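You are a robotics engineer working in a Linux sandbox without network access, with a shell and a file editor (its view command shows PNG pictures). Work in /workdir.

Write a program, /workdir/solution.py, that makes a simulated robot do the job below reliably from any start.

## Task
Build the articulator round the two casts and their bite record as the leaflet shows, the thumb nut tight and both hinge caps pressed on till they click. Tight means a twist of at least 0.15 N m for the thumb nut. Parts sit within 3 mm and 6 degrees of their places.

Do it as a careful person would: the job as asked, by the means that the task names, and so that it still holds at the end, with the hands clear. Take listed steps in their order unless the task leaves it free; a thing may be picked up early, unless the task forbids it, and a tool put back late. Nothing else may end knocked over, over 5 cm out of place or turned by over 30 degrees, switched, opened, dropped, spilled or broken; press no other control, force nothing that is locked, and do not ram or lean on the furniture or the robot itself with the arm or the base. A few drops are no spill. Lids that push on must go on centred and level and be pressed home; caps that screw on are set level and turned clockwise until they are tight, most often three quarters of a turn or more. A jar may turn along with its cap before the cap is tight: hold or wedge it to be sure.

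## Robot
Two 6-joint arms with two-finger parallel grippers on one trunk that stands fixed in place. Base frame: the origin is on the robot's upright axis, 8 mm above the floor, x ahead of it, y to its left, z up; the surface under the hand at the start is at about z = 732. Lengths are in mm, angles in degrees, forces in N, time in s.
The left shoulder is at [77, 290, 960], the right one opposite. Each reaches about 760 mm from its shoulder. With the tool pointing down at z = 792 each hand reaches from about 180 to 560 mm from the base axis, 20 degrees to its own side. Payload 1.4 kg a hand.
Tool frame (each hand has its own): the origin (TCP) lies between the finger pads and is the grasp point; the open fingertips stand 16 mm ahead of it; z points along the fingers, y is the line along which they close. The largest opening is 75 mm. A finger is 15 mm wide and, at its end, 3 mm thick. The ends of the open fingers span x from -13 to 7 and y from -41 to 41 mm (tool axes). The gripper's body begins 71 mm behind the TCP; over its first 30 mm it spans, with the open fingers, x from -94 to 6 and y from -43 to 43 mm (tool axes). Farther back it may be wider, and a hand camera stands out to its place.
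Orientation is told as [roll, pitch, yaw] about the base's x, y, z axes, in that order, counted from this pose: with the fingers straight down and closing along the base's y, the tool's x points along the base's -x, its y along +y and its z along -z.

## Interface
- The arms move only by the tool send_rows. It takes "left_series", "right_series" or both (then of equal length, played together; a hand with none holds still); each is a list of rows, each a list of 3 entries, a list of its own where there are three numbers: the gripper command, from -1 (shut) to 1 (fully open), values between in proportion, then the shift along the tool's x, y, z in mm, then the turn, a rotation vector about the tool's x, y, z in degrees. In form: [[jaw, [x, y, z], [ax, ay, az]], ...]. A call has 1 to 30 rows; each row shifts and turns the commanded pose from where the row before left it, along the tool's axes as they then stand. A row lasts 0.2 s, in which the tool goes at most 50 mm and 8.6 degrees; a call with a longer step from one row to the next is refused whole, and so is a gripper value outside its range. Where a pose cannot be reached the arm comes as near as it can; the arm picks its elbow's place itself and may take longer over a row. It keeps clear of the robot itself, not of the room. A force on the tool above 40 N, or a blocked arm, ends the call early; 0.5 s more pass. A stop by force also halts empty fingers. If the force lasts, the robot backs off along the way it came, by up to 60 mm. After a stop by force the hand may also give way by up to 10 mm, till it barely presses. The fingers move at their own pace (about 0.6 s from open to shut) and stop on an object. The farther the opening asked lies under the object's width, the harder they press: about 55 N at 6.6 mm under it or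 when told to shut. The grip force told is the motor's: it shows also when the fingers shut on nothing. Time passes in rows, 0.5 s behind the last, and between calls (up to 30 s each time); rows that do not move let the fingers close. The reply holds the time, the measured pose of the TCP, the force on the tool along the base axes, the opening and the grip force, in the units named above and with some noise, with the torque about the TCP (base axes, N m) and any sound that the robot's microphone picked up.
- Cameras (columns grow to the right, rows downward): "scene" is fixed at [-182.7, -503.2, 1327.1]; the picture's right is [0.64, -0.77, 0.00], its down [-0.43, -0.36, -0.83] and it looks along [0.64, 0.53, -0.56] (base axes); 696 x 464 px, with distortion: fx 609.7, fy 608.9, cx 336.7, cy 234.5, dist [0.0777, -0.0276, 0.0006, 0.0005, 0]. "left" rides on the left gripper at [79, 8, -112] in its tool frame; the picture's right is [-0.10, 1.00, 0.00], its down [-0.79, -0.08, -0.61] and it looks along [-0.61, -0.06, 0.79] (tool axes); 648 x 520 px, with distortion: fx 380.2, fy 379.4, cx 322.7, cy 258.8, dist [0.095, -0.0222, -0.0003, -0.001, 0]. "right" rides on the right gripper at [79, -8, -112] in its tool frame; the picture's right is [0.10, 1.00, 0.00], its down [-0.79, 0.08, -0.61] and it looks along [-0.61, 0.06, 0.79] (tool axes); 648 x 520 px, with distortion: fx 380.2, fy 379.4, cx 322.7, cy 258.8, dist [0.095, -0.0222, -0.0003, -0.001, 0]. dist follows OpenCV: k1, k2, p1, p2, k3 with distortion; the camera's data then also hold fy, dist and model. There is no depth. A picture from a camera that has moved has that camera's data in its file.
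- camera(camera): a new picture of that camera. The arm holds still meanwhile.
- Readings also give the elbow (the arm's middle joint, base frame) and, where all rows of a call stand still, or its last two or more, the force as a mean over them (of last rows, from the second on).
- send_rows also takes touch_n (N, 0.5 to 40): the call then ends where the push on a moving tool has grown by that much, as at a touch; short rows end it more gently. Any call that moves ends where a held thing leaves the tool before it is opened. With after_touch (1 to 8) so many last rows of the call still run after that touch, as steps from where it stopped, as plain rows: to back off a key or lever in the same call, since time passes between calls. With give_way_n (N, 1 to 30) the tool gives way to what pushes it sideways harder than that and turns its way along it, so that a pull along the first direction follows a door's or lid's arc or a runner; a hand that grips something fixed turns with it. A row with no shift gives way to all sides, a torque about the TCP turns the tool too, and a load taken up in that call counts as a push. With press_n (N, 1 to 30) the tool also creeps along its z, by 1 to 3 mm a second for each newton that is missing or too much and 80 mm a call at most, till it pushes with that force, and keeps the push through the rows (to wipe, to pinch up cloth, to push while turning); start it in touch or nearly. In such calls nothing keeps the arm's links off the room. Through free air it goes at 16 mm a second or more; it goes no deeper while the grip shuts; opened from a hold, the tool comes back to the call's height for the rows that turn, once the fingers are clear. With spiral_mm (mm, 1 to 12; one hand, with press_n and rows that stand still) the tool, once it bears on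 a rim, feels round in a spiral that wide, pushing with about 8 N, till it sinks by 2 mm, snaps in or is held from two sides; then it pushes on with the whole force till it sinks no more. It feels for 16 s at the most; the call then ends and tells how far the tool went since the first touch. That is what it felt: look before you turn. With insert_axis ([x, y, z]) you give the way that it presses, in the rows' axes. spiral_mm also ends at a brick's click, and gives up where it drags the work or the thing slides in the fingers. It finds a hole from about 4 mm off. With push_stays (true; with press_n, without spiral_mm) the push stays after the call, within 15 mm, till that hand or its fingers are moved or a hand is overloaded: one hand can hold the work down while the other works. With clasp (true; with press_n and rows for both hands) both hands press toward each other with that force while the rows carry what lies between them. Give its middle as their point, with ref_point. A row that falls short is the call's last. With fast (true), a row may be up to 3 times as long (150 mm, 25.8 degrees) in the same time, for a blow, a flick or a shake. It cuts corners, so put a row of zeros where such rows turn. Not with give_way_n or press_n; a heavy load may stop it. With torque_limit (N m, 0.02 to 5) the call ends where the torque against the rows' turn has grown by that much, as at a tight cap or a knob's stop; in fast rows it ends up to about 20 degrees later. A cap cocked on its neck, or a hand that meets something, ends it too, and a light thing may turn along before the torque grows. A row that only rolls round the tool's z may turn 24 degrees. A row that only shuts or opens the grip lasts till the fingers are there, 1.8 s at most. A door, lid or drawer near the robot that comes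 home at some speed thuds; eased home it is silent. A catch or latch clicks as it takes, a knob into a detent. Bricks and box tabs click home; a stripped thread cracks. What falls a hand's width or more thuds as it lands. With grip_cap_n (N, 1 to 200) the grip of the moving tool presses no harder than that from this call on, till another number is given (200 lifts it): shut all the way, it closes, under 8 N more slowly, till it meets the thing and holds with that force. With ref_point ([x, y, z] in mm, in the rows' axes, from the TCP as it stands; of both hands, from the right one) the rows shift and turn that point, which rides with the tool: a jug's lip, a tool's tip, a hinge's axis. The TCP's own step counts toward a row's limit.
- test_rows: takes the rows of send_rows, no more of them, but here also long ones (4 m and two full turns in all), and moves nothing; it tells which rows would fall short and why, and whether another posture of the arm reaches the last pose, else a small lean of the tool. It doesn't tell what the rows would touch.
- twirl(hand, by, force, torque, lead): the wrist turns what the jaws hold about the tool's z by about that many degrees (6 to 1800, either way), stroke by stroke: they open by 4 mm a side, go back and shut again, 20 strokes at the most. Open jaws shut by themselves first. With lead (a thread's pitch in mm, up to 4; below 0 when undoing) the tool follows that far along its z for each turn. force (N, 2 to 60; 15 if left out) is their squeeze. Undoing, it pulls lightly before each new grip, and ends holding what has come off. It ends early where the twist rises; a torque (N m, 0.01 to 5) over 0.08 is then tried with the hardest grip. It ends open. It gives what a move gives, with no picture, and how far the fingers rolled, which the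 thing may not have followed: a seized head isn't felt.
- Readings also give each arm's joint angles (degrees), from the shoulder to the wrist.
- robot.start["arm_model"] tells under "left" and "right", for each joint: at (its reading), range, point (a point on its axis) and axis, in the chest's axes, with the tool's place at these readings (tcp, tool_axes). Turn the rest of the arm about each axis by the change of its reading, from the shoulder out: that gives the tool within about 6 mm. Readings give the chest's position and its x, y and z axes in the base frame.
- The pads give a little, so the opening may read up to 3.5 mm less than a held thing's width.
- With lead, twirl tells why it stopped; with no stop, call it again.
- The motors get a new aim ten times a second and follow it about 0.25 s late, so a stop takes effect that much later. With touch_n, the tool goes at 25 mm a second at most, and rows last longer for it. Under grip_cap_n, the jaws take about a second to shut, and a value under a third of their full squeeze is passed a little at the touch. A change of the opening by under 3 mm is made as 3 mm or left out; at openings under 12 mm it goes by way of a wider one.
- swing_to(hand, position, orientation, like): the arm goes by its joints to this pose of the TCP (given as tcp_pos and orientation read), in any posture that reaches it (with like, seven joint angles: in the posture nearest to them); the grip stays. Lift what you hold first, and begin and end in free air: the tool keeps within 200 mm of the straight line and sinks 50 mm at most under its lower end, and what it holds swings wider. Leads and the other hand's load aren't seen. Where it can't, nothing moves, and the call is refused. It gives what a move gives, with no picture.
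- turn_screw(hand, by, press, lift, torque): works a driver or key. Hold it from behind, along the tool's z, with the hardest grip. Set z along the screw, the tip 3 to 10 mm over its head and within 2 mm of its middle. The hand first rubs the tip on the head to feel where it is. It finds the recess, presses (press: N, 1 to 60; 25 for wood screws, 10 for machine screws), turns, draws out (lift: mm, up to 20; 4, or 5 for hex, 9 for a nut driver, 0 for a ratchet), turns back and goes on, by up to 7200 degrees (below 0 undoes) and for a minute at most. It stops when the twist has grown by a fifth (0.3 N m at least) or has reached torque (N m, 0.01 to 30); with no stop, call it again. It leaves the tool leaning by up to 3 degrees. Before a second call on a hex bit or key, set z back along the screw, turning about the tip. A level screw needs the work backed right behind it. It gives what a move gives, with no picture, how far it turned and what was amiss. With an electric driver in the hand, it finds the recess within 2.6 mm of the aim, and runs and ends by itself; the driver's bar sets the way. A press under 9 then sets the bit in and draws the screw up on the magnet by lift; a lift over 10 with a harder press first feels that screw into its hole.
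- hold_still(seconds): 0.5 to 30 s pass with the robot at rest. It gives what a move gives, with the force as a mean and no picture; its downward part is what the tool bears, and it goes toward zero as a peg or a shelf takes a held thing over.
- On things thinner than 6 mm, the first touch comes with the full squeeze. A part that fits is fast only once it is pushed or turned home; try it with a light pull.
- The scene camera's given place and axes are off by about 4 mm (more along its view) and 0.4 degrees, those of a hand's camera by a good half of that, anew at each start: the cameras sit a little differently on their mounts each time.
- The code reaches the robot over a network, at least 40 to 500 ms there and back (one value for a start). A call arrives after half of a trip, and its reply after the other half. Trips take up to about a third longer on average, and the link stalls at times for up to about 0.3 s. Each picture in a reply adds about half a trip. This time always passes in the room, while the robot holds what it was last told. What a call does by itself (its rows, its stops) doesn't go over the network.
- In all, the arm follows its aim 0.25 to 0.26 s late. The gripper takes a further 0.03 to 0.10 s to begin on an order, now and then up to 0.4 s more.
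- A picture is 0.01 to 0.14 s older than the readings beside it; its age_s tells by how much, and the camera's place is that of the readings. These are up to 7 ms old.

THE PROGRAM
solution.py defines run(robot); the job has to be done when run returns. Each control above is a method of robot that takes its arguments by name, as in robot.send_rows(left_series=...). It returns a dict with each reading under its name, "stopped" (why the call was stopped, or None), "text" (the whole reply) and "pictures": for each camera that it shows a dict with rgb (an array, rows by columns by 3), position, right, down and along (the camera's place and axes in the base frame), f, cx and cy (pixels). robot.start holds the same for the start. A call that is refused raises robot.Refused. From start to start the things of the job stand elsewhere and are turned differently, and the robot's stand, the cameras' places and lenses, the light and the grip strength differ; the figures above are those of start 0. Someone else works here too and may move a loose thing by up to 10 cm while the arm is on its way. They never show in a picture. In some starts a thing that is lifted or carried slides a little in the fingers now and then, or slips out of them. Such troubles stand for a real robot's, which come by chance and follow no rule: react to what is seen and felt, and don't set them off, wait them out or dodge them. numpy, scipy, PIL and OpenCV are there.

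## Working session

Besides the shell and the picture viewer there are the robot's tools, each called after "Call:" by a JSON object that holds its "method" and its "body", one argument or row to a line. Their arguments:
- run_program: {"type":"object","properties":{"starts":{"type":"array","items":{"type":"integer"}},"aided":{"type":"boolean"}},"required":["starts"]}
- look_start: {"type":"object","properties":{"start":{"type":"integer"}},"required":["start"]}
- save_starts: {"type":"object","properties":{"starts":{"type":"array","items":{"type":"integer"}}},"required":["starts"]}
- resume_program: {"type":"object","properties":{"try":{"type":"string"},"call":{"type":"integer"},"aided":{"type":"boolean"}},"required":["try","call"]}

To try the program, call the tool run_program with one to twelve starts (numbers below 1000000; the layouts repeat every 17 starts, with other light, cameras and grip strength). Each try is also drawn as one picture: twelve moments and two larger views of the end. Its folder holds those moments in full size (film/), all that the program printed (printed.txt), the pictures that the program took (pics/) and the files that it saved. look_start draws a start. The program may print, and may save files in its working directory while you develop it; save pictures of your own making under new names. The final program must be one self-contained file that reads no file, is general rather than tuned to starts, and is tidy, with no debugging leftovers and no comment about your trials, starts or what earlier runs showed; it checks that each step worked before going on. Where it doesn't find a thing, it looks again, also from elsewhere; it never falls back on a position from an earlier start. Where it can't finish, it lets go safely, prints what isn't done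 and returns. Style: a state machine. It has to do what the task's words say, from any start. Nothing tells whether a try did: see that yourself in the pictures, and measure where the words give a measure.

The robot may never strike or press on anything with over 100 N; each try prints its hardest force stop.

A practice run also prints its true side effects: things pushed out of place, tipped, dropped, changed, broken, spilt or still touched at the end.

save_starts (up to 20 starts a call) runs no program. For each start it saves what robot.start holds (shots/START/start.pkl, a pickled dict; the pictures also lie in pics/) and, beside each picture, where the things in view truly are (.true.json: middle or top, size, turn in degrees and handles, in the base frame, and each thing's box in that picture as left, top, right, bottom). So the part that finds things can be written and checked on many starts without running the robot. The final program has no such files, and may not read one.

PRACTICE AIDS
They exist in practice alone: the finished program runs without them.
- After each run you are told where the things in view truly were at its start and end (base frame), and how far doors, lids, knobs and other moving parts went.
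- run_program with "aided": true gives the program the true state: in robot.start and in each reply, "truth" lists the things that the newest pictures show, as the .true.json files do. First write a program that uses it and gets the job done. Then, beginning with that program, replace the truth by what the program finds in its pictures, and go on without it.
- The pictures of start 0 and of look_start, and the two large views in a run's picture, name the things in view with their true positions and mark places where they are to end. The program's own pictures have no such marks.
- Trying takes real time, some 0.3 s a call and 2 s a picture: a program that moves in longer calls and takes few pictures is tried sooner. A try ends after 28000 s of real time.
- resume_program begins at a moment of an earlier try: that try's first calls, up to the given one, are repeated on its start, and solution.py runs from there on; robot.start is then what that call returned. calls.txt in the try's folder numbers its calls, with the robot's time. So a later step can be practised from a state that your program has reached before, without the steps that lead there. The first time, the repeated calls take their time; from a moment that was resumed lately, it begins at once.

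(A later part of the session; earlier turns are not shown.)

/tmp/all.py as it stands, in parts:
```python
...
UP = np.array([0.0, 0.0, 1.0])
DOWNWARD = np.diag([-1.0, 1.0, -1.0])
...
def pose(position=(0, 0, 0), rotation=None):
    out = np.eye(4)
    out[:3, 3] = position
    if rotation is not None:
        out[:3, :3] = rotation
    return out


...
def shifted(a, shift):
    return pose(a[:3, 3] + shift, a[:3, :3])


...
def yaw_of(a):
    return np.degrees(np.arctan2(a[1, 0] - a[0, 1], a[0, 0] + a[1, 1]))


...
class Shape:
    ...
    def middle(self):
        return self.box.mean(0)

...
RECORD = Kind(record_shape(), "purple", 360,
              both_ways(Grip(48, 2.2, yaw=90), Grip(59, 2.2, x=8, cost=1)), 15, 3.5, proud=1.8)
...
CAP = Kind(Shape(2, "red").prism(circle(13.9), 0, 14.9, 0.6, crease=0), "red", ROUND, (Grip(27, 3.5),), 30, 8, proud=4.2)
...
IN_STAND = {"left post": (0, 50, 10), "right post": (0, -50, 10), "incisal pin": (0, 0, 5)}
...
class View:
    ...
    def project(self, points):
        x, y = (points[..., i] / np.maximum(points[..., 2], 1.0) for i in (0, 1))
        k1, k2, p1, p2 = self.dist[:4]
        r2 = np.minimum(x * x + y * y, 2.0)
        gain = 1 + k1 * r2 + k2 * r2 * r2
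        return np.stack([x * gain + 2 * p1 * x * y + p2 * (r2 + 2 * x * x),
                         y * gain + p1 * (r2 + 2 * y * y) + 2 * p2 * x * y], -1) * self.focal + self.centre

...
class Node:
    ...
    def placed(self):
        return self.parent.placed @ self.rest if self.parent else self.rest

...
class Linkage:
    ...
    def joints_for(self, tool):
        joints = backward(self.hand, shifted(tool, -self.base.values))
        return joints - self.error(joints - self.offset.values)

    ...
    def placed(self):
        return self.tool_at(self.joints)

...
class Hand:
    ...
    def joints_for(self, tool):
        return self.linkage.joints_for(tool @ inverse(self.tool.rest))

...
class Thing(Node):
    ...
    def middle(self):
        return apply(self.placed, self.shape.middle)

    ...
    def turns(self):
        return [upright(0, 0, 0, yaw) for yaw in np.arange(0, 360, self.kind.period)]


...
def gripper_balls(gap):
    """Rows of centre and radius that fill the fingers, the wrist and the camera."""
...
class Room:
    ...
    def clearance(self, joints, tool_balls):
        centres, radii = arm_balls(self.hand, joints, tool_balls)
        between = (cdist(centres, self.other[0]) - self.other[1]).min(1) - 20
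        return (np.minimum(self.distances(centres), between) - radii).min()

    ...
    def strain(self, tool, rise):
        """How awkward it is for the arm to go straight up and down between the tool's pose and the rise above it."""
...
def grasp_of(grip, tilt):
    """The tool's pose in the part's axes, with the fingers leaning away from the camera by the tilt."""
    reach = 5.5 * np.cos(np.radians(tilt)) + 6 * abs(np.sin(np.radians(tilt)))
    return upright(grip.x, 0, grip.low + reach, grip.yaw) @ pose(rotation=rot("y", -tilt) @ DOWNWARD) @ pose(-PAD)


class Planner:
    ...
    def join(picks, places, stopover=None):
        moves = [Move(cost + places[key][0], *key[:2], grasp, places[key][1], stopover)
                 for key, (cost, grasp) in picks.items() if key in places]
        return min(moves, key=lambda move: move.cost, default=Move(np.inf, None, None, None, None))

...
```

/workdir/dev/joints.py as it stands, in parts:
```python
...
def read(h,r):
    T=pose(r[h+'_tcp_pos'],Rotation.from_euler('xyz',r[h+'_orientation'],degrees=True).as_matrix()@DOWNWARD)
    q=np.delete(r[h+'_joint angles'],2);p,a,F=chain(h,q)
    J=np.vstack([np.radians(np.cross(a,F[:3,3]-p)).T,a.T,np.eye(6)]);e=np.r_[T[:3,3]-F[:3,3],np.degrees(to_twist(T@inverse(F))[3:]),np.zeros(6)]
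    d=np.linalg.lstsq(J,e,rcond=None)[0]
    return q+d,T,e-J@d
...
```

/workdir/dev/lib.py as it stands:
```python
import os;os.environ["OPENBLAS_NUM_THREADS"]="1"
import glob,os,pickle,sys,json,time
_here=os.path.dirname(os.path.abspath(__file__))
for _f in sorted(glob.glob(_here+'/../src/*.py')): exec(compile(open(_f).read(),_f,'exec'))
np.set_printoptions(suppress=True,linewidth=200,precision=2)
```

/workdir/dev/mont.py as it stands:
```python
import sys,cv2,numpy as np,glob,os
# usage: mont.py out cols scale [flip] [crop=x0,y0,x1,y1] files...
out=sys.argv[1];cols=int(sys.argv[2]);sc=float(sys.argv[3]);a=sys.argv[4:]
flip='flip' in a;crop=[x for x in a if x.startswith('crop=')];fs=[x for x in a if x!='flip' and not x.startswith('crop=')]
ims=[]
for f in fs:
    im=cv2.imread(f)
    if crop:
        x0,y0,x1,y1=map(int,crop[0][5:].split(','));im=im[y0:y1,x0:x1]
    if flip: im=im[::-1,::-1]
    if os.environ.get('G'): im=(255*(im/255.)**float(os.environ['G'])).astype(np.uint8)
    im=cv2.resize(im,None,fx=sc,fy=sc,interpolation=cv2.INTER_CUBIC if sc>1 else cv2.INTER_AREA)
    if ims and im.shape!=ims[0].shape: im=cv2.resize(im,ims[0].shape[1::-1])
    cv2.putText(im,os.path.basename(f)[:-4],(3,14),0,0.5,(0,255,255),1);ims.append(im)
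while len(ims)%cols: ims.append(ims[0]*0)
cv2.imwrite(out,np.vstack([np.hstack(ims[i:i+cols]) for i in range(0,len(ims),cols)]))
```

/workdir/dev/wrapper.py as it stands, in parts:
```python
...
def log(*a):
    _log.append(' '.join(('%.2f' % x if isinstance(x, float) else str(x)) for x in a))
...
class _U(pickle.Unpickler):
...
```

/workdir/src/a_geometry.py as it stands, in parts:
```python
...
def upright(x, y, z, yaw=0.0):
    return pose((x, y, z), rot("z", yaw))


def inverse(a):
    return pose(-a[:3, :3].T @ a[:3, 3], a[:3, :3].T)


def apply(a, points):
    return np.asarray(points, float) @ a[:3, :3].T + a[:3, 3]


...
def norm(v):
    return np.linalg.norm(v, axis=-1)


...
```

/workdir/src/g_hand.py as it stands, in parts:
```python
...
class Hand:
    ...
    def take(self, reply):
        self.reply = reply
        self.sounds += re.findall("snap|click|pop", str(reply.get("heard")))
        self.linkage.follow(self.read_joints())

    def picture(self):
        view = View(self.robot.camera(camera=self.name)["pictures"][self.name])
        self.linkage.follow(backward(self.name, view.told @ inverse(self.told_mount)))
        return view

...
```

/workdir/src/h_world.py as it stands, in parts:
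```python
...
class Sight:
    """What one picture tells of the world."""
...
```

```bash
cd /workdir; grep -B9 -m1 "passed its limit" runs/024_start14/log.txt | cut -c1-170; echo; grep -B9 -m1 "passed its limit" runs/024_start15/log.txt | cut -c1-170; echo; grep -B12 -m1 "closed to 0" runs/024_start15/log.txt | grep -v creep| cut -c1-170; echo; grep -B12 -m1 "it has moved" runs/024_start16/log.txt | cut -c1-170; for s in 13 16; do sed -n '/^SURVEY/,/bench/p' runs/024_start$s/log.txt | grep -E "look|False False" | cut -c1-200; done
```

```text
  look #142 p37 l 0.3s ffra 67/28, brec 94/100, ucas 61/51, tnut 99/28
      surprise frame [ 0.3   0.2  -0.02  0.05 -0.06  0.02]
      surprise bite record [ 0.31 -0.13  0.13 -0.01 -0.06 -0.05]
    creep #143 [ -0.4   0.5 -16.8   0.1   0.1   0.1] -> [ -0.    0.7 -16.2   0.2   0.    0.2] dq [-0.05  0.09  0.07 -0.14 -0.3  -0.11] F [-2.4  1.7 11.3]
    creep #144 [ -0.    0.7 -16.2   0.2   0.    0.2] -> [  0.    0.7 -16.    0.2   0.    0.2] dq [ 0.04  0.03 -0.02  0.01  0.01  0.02] F [-1.7  2.  16. ]
    creep #145 [  0.    0.7 -16.    0.2   0.    0.2] -> [  0.1   0.7 -15.9   0.2  -0.    0.2] dq [ 0.02  0.03  0.01 -0.02 -0.01  0.01] F [-1.3  1.6 17. ]
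    creep #146 [  0.1   0.7 -15.9   0.2  -0.    0.2] -> [  0.3   1.5 -15.7   0.5  -0.1   0.2] dq [-0.09  0.03  0.01 -0.04 -0.3   0.  ] F [-0.5  1.9 20.4]
    creep #147 [  0.3   1.5 -15.7   0.5  -0.1   0.2] -> [  0.6   1.7 -15.2   0.7  -0.2   0.1] dq [-0.1   0.07  0.02 -0.04 -0.3  -0.1 ] F [ 0.4  2.  23.2]
    creep #148 [  0.6   1.7 -15.2   0.7  -0.2   0.1] -> [  0.6   1.5 -14.5   1.   -0.5   0.1] dq [-0.15  0.24 -0.23  0.18 -0.27 -0.13] F [-1.7  2.2 24.6]
   #149 send_rows {'stopped': 'stopped in row 2 (left hand): the force on the tool passed its limit at 83 N (the readings are from after the stop); the commanded pose is 

      surprise arm [-0.93  0.73 -1.09  0.06  0.11  0.16]
    follow #192 r 4 [403. -77. 783.] q [31. 48. 82. 44. 90. 35.] err [-0.04 -2.88 -1.25  4.27 -0.22  0.01] load [-0.15  1.18  1.23 -1.81 -0.01 -0.11] fr [0.44 1.48 1.14 0
    follow #193 r 4 [402. -77. 783.] q [31. 47. 83. 43. 90. 35.] err [-0.17 -3.26 -0.43  3.45 -0.26 -0.11] load [-0.09  1.73  1.37 -2.36  0.07 -0.11] fr [0.45 1.63 1.15 0
    follow #194 r 4 [402. -77. 782.] q [31. 47. 83. 43. 90. 35.] err [-0.16 -3.23 -0.35  3.32 -0.33 -0.07] load [-0.04  2.28  1.49 -2.91  0.18 -0.11] fr [0.47 1.78 1.15 0
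    follow #195 r 4 [403. -77. 782.] q [31. 47. 83. 43. 90. 35.] err [-0.19 -3.09 -0.46  3.39 -0.31 -0.09] load [ 0.02  2.83  1.64 -3.46  0.28 -0.11] fr [0.48 1.93 1.15 0
    follow #196 r 4 [403. -76. 782.] q [31. 48. 82. 43. 90. 35.] err [-0.08 -2.86 -0.84  3.67 -0.29 -0.03] load [ 0.05  3.38  1.92 -4.01  0.38 -0.11] fr [0.48 2.08 1.15 0
    follow #197 r 4 [402. -76. 781.] q [31. 48. 83. 43. 91. 35.] err [-0.06 -3.   -0.5   3.27 -0.31 -0.04] load [ 0.05  3.93  2.08 -4.56  0.48 -0.11] fr [0.48 2.16 1.15 0
    jaws #198 (0, 50) 0.00 42.2 F [ 0.6 -2.9 25.7]
  SETBACK Setback('the fingers closed to 0.0 mm')
   #199 send_rows {'stopped': 'stopped in row 1 (right hand): the force on the tool passed its limit at 72 N (the readings are from after the stop); the commanded pose is

    follow #190 r 5 [402. -76. 784.] q [31. 48. 82. 44. 90. 35.] err [-0.16 -2.1  -1.46  3.96 -0.47 -0.18] load [-0.16  0.63  0.68 -1.26 -0.09 -0.11] fr [0.43 1.33 0.99 0
  look #191 p48 r 0.2s ffra 68/24, ssta 97/20, aarm 62/65
      surprise frame [-1.39  0.69 -1.13  0.02  0.12  0.1 ]
      surprise arm [-0.93  0.73 -1.09  0.06  0.11  0.16]
    follow #192 r 4 [403. -77. 783.] q [31. 48. 82. 44. 90. 35.] err [-0.04 -2.88 -1.25  4.27 -0.22  0.01] load [-0.15  1.18  1.23 -1.81 -0.01 -0.11] fr [0.44 1.48 1.14 0
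    follow #193 r 4 [402. -77. 783.] q [31. 47. 83. 43. 90. 35.] err [-0.17 -3.26 -0.43  3.45 -0.26 -0.11] load [-0.09  1.73  1.37 -2.36  0.07 -0.11] fr [0.45 1.63 1.15 0
    follow #194 r 4 [402. -77. 782.] q [31. 47. 83. 43. 90. 35.] err [-0.16 -3.23 -0.35  3.32 -0.33 -0.07] load [-0.04  2.28  1.49 -2.91  0.18 -0.11] fr [0.47 1.78 1.15 0
    follow #195 r 4 [403. -77. 782.] q [31. 47. 83. 43. 90. 35.] err [-0.19 -3.09 -0.46  3.39 -0.31 -0.09] load [ 0.02  2.83  1.64 -3.46  0.28 -0.11] fr [0.48 1.93 1.15 0
    follow #196 r 4 [403. -76. 782.] q [31. 48. 82. 43. 90. 35.] err [-0.08 -2.86 -0.84  3.67 -0.29 -0.03] load [ 0.05  3.38  1.92 -4.01  0.38 -0.11] fr [0.48 2.08 1.15 0
    follow #197 r 4 [402. -76. 781.] q [31. 48. 83. 43. 91. 35.] err [-0.06 -3.   -0.5   3.27 -0.31 -0.04] load [ 0.05  3.93  2.08 -4.56  0.48 -0.11] fr [0.48 2.16 1.15 0
    jaws #198 (0, 50) 0.00 42.2 F [ 0.6 -2.9 25.7]
  SETBACK Setback('the fingers closed to 0.0 mm')

    follow #186 r 20 [518. -82. 827.] q [27. 46. 75. 34. 94.  9.] err [ 0.41 -0.36  0.16 -0.07 -0.08  0.07] load [ 0.24  0.3  -0.68  0.5   0.15  0.2 ] fr [0.21 1.19 1.05 
    follow #187 r 3 [516. -84. 782.] q [26. 50. 79. 27. 94.  9.] err [ 0.22 -0.34  0.65  0.01  0.18  0.15] load [ 0.24  0.48 -1.04  0.49  0.15  0.2 ] fr [0.21 1.24 0.95 0
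  look #188 p47 r 0.5s ffra 82/57, llea 93/25, ssta 97/74, aarm 60/76, rcap 90/25
      surprise frame [ 0.23  1.62  0.74  0.19 -0.07  0.12]
      surprise arm [ 1.68  0.51  0.02  0.19 -0.16 -0.39]
GRIP arm #188 t=392 cpu=23
    creep #189 [ 4.7 -0.2 -1.8  0.4 -0.3 -0.5] -> [-3.2 -2.3 -4.  -0.1  0.7 -0.3] dq [-0.23  0.55 -1.29 -0.48  0.1   0.05] F [0.6 1.  1. ]
    creep #190 [-3.2 -2.3 -4.  -0.1  0.7 -0.3] -> [-2.2  0.4 -1.9  0.7  0.5 -0. ] dq [ 0.06  0.22 -0.01  0.39  0.64 -0.04] F [-1.8 -0.4  0.8]
    follow #191 r 5 [527. -87. 767.] q [26. 52. 78. 24. 95.  9.] err [-0.25 -0.85 -0.65  0.47  1.08 -0.02] load [ 0.2   1.06 -0.5   0.32 -0.31  0.21] fr [0.22 1.4  1.   0
  look #192 p48 r 0.4s ffra 78/45, ssta 92/77, aarm 61/69
      surprise frame [-3.47  3.42  0.03  0.28  0.25  0.53]
      surprise arm [-0.14  8.33 -0.69  0.46  0.08  3.08]
  SETBACK Setback('it has moved')
  look #17 p5 l 1.2s +ffra 92/100, +llea 75/43, +ssta 80/100, +mpla 91/72, +brec 98/100, +ucas 64/76, +tnut 93/99, +lcap 99/77, +rcap 99/68
  look #19 p6 l 0.6s ffra 94/55, llea 88/72, ssta 98/78, ucas 66/100, lpos 92/90, rpos 80/86, lcap 99/100, rcap 99/68, ipin 96/85
  look #21 p7 l 0.6s ffra 91/96, llea 91/23, ssta 93/36, mpla 76/85, brec 98/100, rpos 82/37, tnut 92/82, rcap 99/68, +itab 87/99
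  look #23 p8 l 0.6s ffra 90/72, llea 87/29, itab 94/100, mpla 88/100, brec 98/79, ucas 74/100, tnut 95/100, lcap 99/100, +lcas 94/100
  look #25 p9 l 0.4s ffra 94/64, llea 82/81, mpla 99/24, brec 98/100, ucas 72/100, tnut 99/30, lcap 99/45, rcap 99/68
  look #29 p10 r 1.8s ffra 91/100, llea 89/57, ssta 98/76, ucas 67/100, lpos 88/91, rpos 88/64, tnut 90/100, lcap 99/100, rcap 99/65, +aarm 73/86
  look #31 p11 r 0.5s ffra 92/65, llea 80/78, ssta 98/81, ucas 66/100, lpos 86/90, rpos 84/90, aarm 79/40, lcap 99/100, rcap 99/75, ipin 93/85
  look #33 p12 r 0.4s ffra 89/69, llea 86/25, ssta 98/36, brec 99/33, ucas 63/65, lpos 86/91, aarm 70/100, tnut 94/99, lcap 99/100, rcap 99/56
  look #35 p13 r 0.3s ffra 97/34, ssta 97/65, lpos 61/31, rpos 95/93, aarm 78/94, rcap 99/79, ipin 95/85
  look #37 p14 r 0.5s llea 75/38, ssta 98/87, lpos 74/91, rpos 95/93, aarm 76/48, lcap 99/100, rcap 99/84, ipin 92/85
  look #16 p5 l 1.2s +ffra 92/100, +llea 81/37, +mpla 92/100, +lcas 96/99, +ucas 64/70, +tnut 90/61, +lcap 99/100
  look #18 p6 l 0.5s ffra 93/87, llea 81/77, mpla 92/100, ucas 65/100, lcap 99/45, +ssta 82/100
  look #20 p7 l 0.6s ffra 93/100, llea 85/20, ssta 97/22, mpla 90/60, lcas 97/99, tnut 95/100, lcap 99/100
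  look #22 p8 l 0.5s ffra 95/39, ssta 95/31, mpla 94/100, lcas 93/99, ucas 73/100, lpos 87/32, ipin 96/26, +brec 97/96
  look #24 p9 l 0.5s ffra 88/91, llea 82/76, ssta 97/31, mpla 94/100, ucas 79/100, lpos 90/48, +itab 87/100, +rcap 99/81
  look #28 p10 r 1.3s ffra 84/90, llea 85/47, ssta 93/76, mpla 93/34, ucas 69/100, lpos 68/89, rpos 89/87, tnut 94/100, lcap 99/100, rcap 88/63, ipin 94/86, +aarm 66/100
  look #30 p11 r 0.6s ffra 86/95, llea 78/73, ssta 97/85, mpla 96/24, ucas 69/100, lpos 78/91, rpos 91/87, aarm 64/78, tnut 93/100, lcap 96/84, rcap 99/77, ipin 86/68
  look #32 p12 r 0.5s ffra 84/39, ssta 98/63, mpla 91/100, lcas 97/62, ucas 61/56, !lpos 42/62, rpos 61/27, aarm 66/100, tnut 92/53, lcap 88/36, rcap 56/68, ipin 62/43
  look #34 p13 r 0.3s ffra 87/69, ssta 98/52, rpos 88/66, aarm 71/45, tnut 97/100, lcap 99/100, rcap 99/75, ipin 82/54
  look #36 p14 r 0.4s ffra 98/33, llea 82/40, ssta 98/87, lpos 85/87, rpos 90/89, aarm 63/89, tnut 97/100, lcap 99/100, rcap 99/72, ipin 87/68
```

```bash
cd /workdir && cat dev/plan_test.py; python3 - <<'E'
import json,glob
for s in range(17):
    seen={}
    for f in glob.glob(f'/workdir/shots/{s}/pics/*.true.json'):
        d=json.load(open(f))
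        for t in (d if isinstance(d,list) else d.get('things',[])):
            if t['name'] in('hinge cap','post stand','articulator frame'): seen[tuple(t['centre'])]=t['name']
    print(s,[(v.split()[-1],int(k[0]),int(k[1])) for k,v in sorted(seen.items(),key=lambda kv:kv[1])])
E
```

```text
from lib import *
NAMES={'articulator frame':['frame'],'articulator leaflet':['leaflet'],'post stand':['stand'],'incisal table':['incisal table'],'mounting plate':['mounting plate'],'yellow lower cast':['lower cast'],'bite record':['bite record'],'green upper cast':['upper cast'],'articulator arm':['arm'],'thumb nut':['thumb nut'],'hinge cap':['left cap','right cap']}
class Fake:
    def __init__(s,n): s.start=pickle.load(open(f'/workdir/shots/{n}/start.pkl','rb'))
def truths(n):
    T={}
    for f in glob.glob(f'/workdir/shots/{n}/pics/*.true.json'):
        for x in json.load(open(f))['things']:
            if 'yaw' in x and not any(x['centre']==y['centre'] for y in T.get(x['name'],[])): T.setdefault(x['name'],[]).append(x)
    return T
def make(n):
    w=World(Fake(n));T=truths(n);tz=T['articulator frame'][0]['foot_top_z'][0];w.bench.rest=pose((0,0,tz))
    for k,names in NAMES.items():
        for x,nm in zip(T.get(k,[]),names):
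            t=w.named[nm];t.attach(w.bench,upright(*x['centre'][:2],0,x['yaw']+90),spread(1,1));t.found=True
    w.site=w.frame.placed
    if not w.leaflet.found: w.leaflet.attach(w.bench,w.frame.rest@pose((250,0,0)),spread(1,1));w.leaflet.found=True
    if w.stand.found: Sight(w,w.left,None).fill_stand()
    for h in w.hands: h.linkage.follow(PARKED.copy())
    return w
if __name__=='__main__':
  for n in map(int,sys.argv[1:]):
    w=make(n);out=[];t0=time.time()
    for p in w.parts:
        if not p.found: out.append(p.name+'?')
        for k in range(3):
            if not p.found: break
            try: m=Planner(w,p).next_move()
            except Setback as e: out.append('FAIL '+p.name);break
            h=m.hand;tilt=np.degrees(np.arcsin(-m.pick[2,0]))
            s='%s:%s%.0f/%.1f'%(p.name.split()[0][0]+p.name.split()[-1][:3],h.name[0],tilt,m.cost)
            dest=m.stopover[0].placed@m.stopover[1] if m.stopover else w.seat_of(p)
            h.other.linkage.follow(PARKED.copy())
            try:
                g=h.joints_for(shifted(p.placed@m.pick,hover(p,m.grip)*UP));Room(w,h).way(g);h.linkage.follow(g)
                p.attach(h.tool,inverse(m.place),spread(1,1));h.reply[h.name+'_finger_gap']=m.grip.width
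                g=h.joints_for(shifted(dest@m.place,(p.kind.mouth+15)*UP));Room(w,h,p).way(g,p)
            except Setback as e: s+='(NOWAY)'
            h.linkage.follow(h.joints_for(shifted(dest@m.place,hover(p,m.grip)*UP)))
            out.append(s+('>' if m.stopover else ''))
            if not m.stopover: break
            p.attach(*m.stopover,spread(1,1))
        p.attach(w.frame,p.seat,spread(1,1));p.set_on=p.found=True
    print(n,w.frame.placed[:2,3],' '.join(out),'%.0fs'%(time.time()-t0),flush=True)
0 [('frame', 402, 94), ('cap', 350, -237), ('cap', 283, -275), ('stand', 545, -213)]
1 [('frame', 462, 57), ('cap', 302, -140), ('cap', 473, -391), ('stand', 558, -187)]
2 [('frame', 447, -7), ('cap', 470, -313), ('cap', 481, -450), ('stand', 560, -335)]
3 [('frame', 529, 44), ('cap', 436, -87), ('cap', 383, -184)]
4 [('frame', 450, 104), ('cap', 696, -281), ('cap', 421, -312)]
5 [('frame', 457, 44), ('cap', 375, -316), ('cap', 458, -339), ('stand', 568, -219)]
6 [('frame', 430, 2), ('cap', 683, -315), ('cap', 662, -397), ('stand', 537, -262)]
7 [('frame', 450, 63), ('cap', 456, -237), ('cap', 696, -256), ('stand', 569, -195)]
8 [('frame', 471, 34), ('cap', 517, -425), ('cap', 503, -286), ('stand', 576, -281)]
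9 [('frame', 410, 91), ('cap', 428, -190), ('cap', 595, -211)]
10 [('cap', 328, -54), ('cap', 356, -5)]
11 [('frame', 419, 173), ('cap', 339, -41), ('cap', 712, -116)]
12 [('frame', 443, 149), ('cap', 359, -295), ('cap', 291, 32)]
13 [('cap', 570, -93), ('cap', 570, 40)]
14 [('frame', 409, 42), ('cap', 371, -310), ('cap', 591, -266), ('stand', 510, -292)]
15 [('frame', 459, 132), ('cap', 304, -211), ('cap', 429, -193), ('stand', 577, -195)]
16 [('frame', 535, 101), ('cap', 753, -143), ('cap', 509, -224)]
```

```bash
cd /workdir && ls runs/024_start14/v0*.jpg | tail -10 | tr '\n' ' '; python3 dev/mont.py /tmp/m.png 3 0.5 $(ls runs/024_start14/v0*.jpg | tail -10 | sed -n '1p;4p;6p;9p') $(ls runs/024_start16/v0*.jpg | tail -10 | sed -n '7p;10p')
```

```text
runs/024_start14/v0260.jpg runs/024_start14/v0262.jpg runs/024_start14/v0264.jpg runs/024_start14/v0266.jpg runs/024_start14/v0268.jpg runs/024_start14/v0272.jpg runs/024_start14/v0274.jpg runs/024_start14/v0276.jpg runs/024_start14/v0278.jpg runs/024_start14/v0280.jpg 
```

View /tmp/m.png

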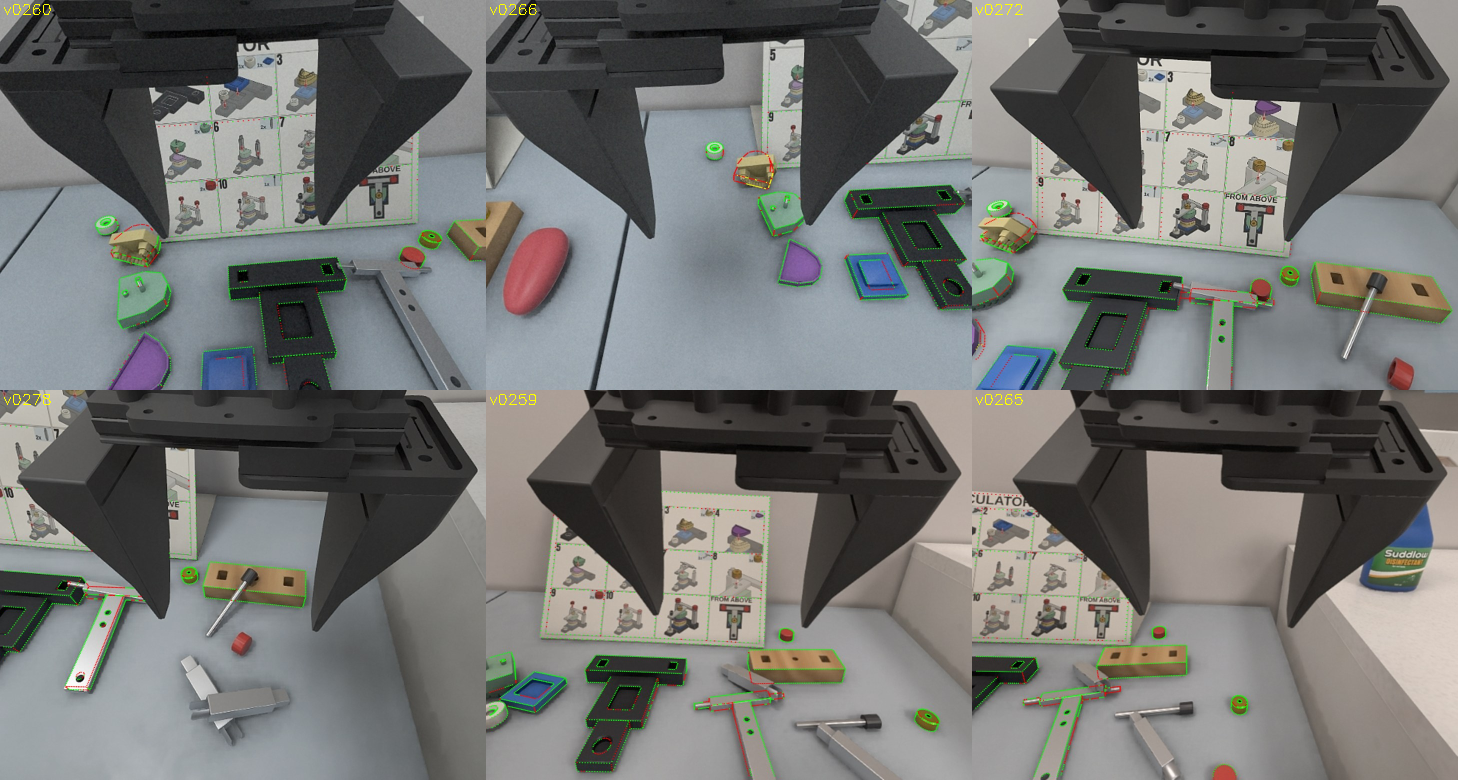

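```bash
cd /workdir && cat dev/lib.py; cat > dev/snap.py <<'E'
"""from snap import * ; job=load('runs/X/s....pkl')"""
import sys,os,glob,json,re,pickle,time
os.environ['OPENBLAS_NUM_THREADS']='1'
text=''.join(open(f).read()+'\n' for f in sorted(glob.glob('/workdir/src/*.py')))+open('/workdir/dev/wrapper.py').read()
open('/tmp/all.py','w').write(text);exec(compile(text,'/tmp/all.py','exec'))
def pic(f):
    d=json.load(open(f[:-3]+'json'));d['rgb']=cv2.imread(f)[...,::-1];return d
class Fake:
    Refused=RuntimeError;pics=0;clock=0;truth=[];n=0
    def camera(s,camera): return {'pictures':{camera:pic(s.file)}}
def load(f):
    u=_U(open(os.path.join('/workdir',f),'rb'));u.spy=Fake();j=u.load();globals()['JOB']=j
    for h in j.world.hands: h.sounds=[]
    return j
E
cd dev && python3 - <<'E'
from snap import *
j=load(sorted(glob.glob('/workdir/runs/024_start16/s*_dropped.pkl'))[-1]);w=j.world
for t in w.things: print(t.name,t.found,t.middle.round(),end='; ')
cap=[p for p in w.parts if p.kind is CAP and p.found][0]
P=Planner(w,cap);print()
for room in P.rooms:
  for tilt in (24,30,36,41,46,50,54):
    out=[]
    for t in cap.turns():
        g=cap.placed@t@grasp_of(cap.kind.grips[0],tilt);s=room.strain(g,30)
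        if s<np.inf: out.append('%.0f:%.1f/%.0f'%(yaw_of(g@pose(rotation=DOWNWARD)),s,room.clearance(room.hand.joints_for(shifted(g,4*UP)),gripper_balls(43))))
    print(room.hand.name,tilt,*out)
E
```

```text
import os;os.environ["OPENBLAS_NUM_THREADS"]="1"
import glob,os,pickle,sys,json,time
_here=os.path.dirname(os.path.abspath(__file__))
for _f in sorted(glob.glob(_here+'/../src/*.py')): exec(compile(open(_f).read(),_f,'exec'))
np.set_printoptions(suppress=True,linewidth=200,precision=2)
frame True [538.  96. 748.]; leaflet True [790. 114. 863.]; stand True [ 650. -152.  748.]; incisal table True [504. 249. 744.]; mounting plate True [548. 226. 743.]; lower cast True [428. 255. 753.]; bite record True [396. 350. 739.]; upper cast True [558. 299. 763.]; left post False [621. -42. 874.]; right post False [ 592. -186.  878.]; arm True [507. -84. 739.]; thumb nut True [ 578. -324.  740.]; left cap False [ 457. -291.  857.]; right cap True [ 753. -149.  740.]; incisal pin False [ 548. -168.  850.]; 
left 24
left 30
left 36
left 41
left 46
left 50
left 54
right 24
right 30
right 36
right 41
right 46
right 50
right 54
```

```bash
cd /workdir
cd dev && cat > drops.py <<'E'
"""list of the drop cases of run 024: (run, call, part name, [(call, hand, file, truth)])"""
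from snap import *
TRUE={'incisal table':'incisal table','mounting plate':'mounting plate','lower cast':'yellow lower cast','bite record':'bite record','upper cast':'green upper cast','left post':'fork post','right post':'fork post','arm':'articulator arm','thumb nut':'thumb nut','left cap':'hinge cap','right cap':'hinge cap','incisal pin':'incisal pin'}
def sights(f,limit=2):
    """replays the calls after a snapshot; yields (job, Sight, truth list, call)"""
    d=os.path.dirname(f);n=int(os.path.basename(f)[1:5]);calls=pickle.load(open(d+'/calls.pkl','rb'))
    first=int(open(d+'/log.txt').readline().split('#')[1].split()[0])
    files=[f for f in sorted(glob.glob(d+'/pics/*.png'),key=lambda f:int(os.path.basename(f).split('_')[0])) if '/000_' not in f]
    files=files[-sum(c[0]=='camera' for c in calls):]
    j=load(f);w=j.world;k=sum(c[0]=='camera' for c in calls[:n-first]);got=0
    for i,(what,a,rep) in list(enumerate(calls))[n-first:]:
        w.robot.n=first+i+1
        if what!='camera': getattr(w,a.get('hand') or ('left' if 'left_series' in a else 'right')).take(rep);continue
        w.robot.file=files[k];k+=1;h=getattr(w,a['camera']);yield j,Sight(w,h,h.picture()),rep.get('truth',[]),first+i+1
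        got+=1
        if got==limit: return
E
python3 - <<'E'
from drops import *
tiles=[]
for f in sorted(glob.glob('/workdir/runs/024_*/s*_dropped.pkl')):
    for j,s,T,n in sights(f):
        t=min([t for t in T if t['name']==TRUE[j.part.name]],key=lambda t:norm((t['centre']-j.part.middle)[:2]),default=None)
        if not t or j.part.name in IN_STAND: continue
        if t['tilt']<20 and not (j.part.kind is RECORD and n<300): continue
        p=apply(inverse(s.camera.placed),t['centre']);u=s.view.project(p);r=(j.part.shape.radius+12)*380/p[2]
        im=cv2.getRectSubPix(s.view.rgb,(int(2*r),int(2*r)),tuple(map(float,u)));im=cv2.resize(im,(270,270),interpolation=cv2.INTER_CUBIC)[::-1,::-1,::-1].copy()
        cv2.putText(im,'%s #%d t%d'%(f.split('start')[1][:2],n,t['tilt']),(3,14),0,.5,(0,255,255));tiles.append(im)
while len(tiles)%6: tiles.append(tiles[0]*0)
cv2.imwrite('/tmp/m.png',np.vstack([np.hstack(tiles[i:i+6]) for i in range(0,len(tiles),6)]));print(len(tiles))
E
```

```text
30
```

View /tmp/m.png

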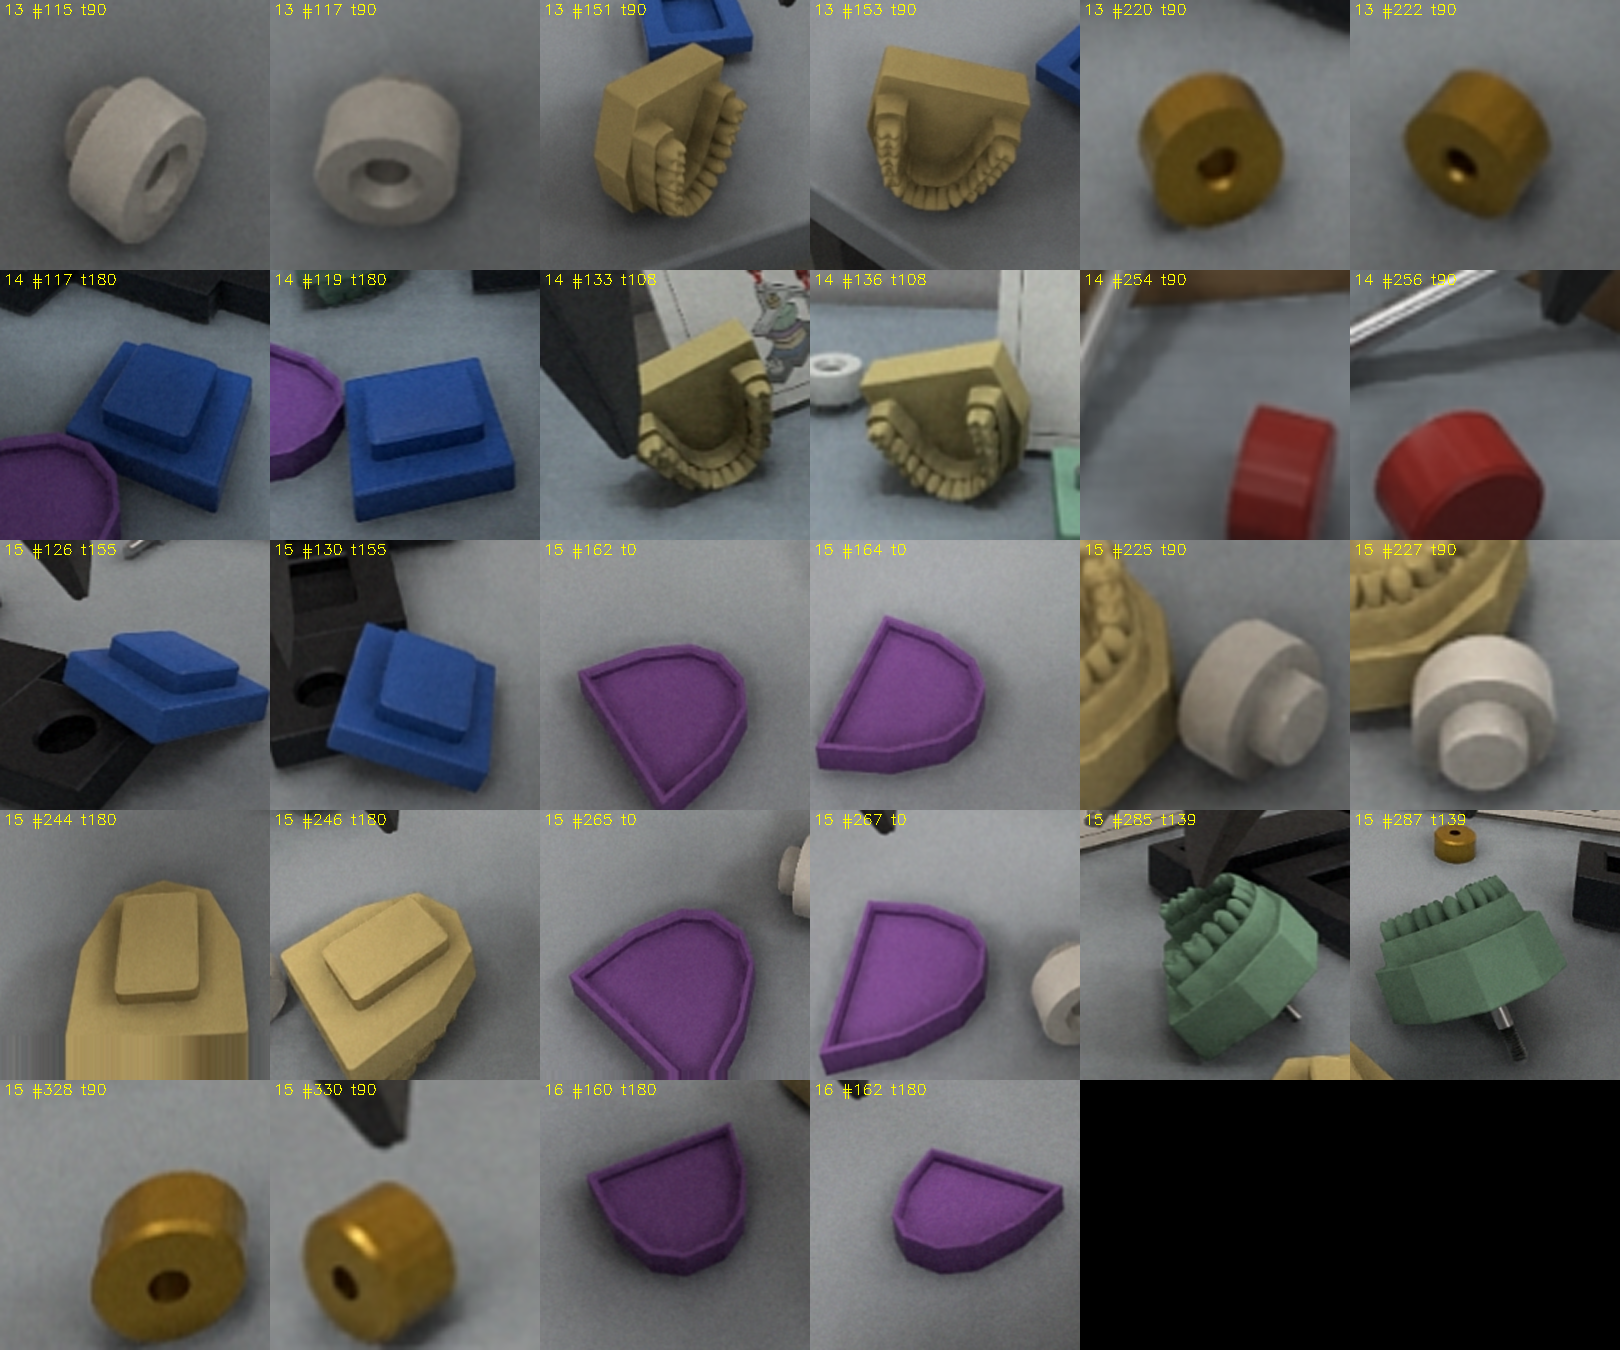

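```bash
cd /workdir && wc -l src/*.py dev/*.py
```

```text
   103 src/a_geometry.py
   126 src/b_shape.py
   177 src/c_parts.py
   241 src/d_view.py
    63 src/e_kinematics.py
   124 src/f_belief.py
   178 src/g_hand.py
   306 src/h_world.py
   287 src/i_planner.py
   462 src/j_job.py
    75 dev/base0.py
     8 dev/build.py
    34 dev/calib.py
    11 dev/closeups.py
    15 dev/collect.py
    13 dev/crop.py
    16 dev/drops.py
     6 dev/ed.py
    30 dev/fit_arm.py
    28 dev/fit_finger.py
    29 dev/fit_frame.py
    22 dev/fit_leaf.py
    78 dev/fit_parts.py
    21 dev/joints.py
     5 dev/lib.py
    16 dev/mont.py
    17 dev/nut.py
    44 dev/plan_test.py
     8 dev/plot.py
    72 dev/replay.py
    14 dev/snap.py
    87 dev/tools.py
    31 dev/truth.py
   121 dev/wrapper.py
    33 dev/x_drop.py
    17 dev/x_fine.py
    47 dev/x_nut.py
    46 dev/x_nut2.py
    47 dev/x_nut3.py
    14 dev/x_res.py
  3072 total
```

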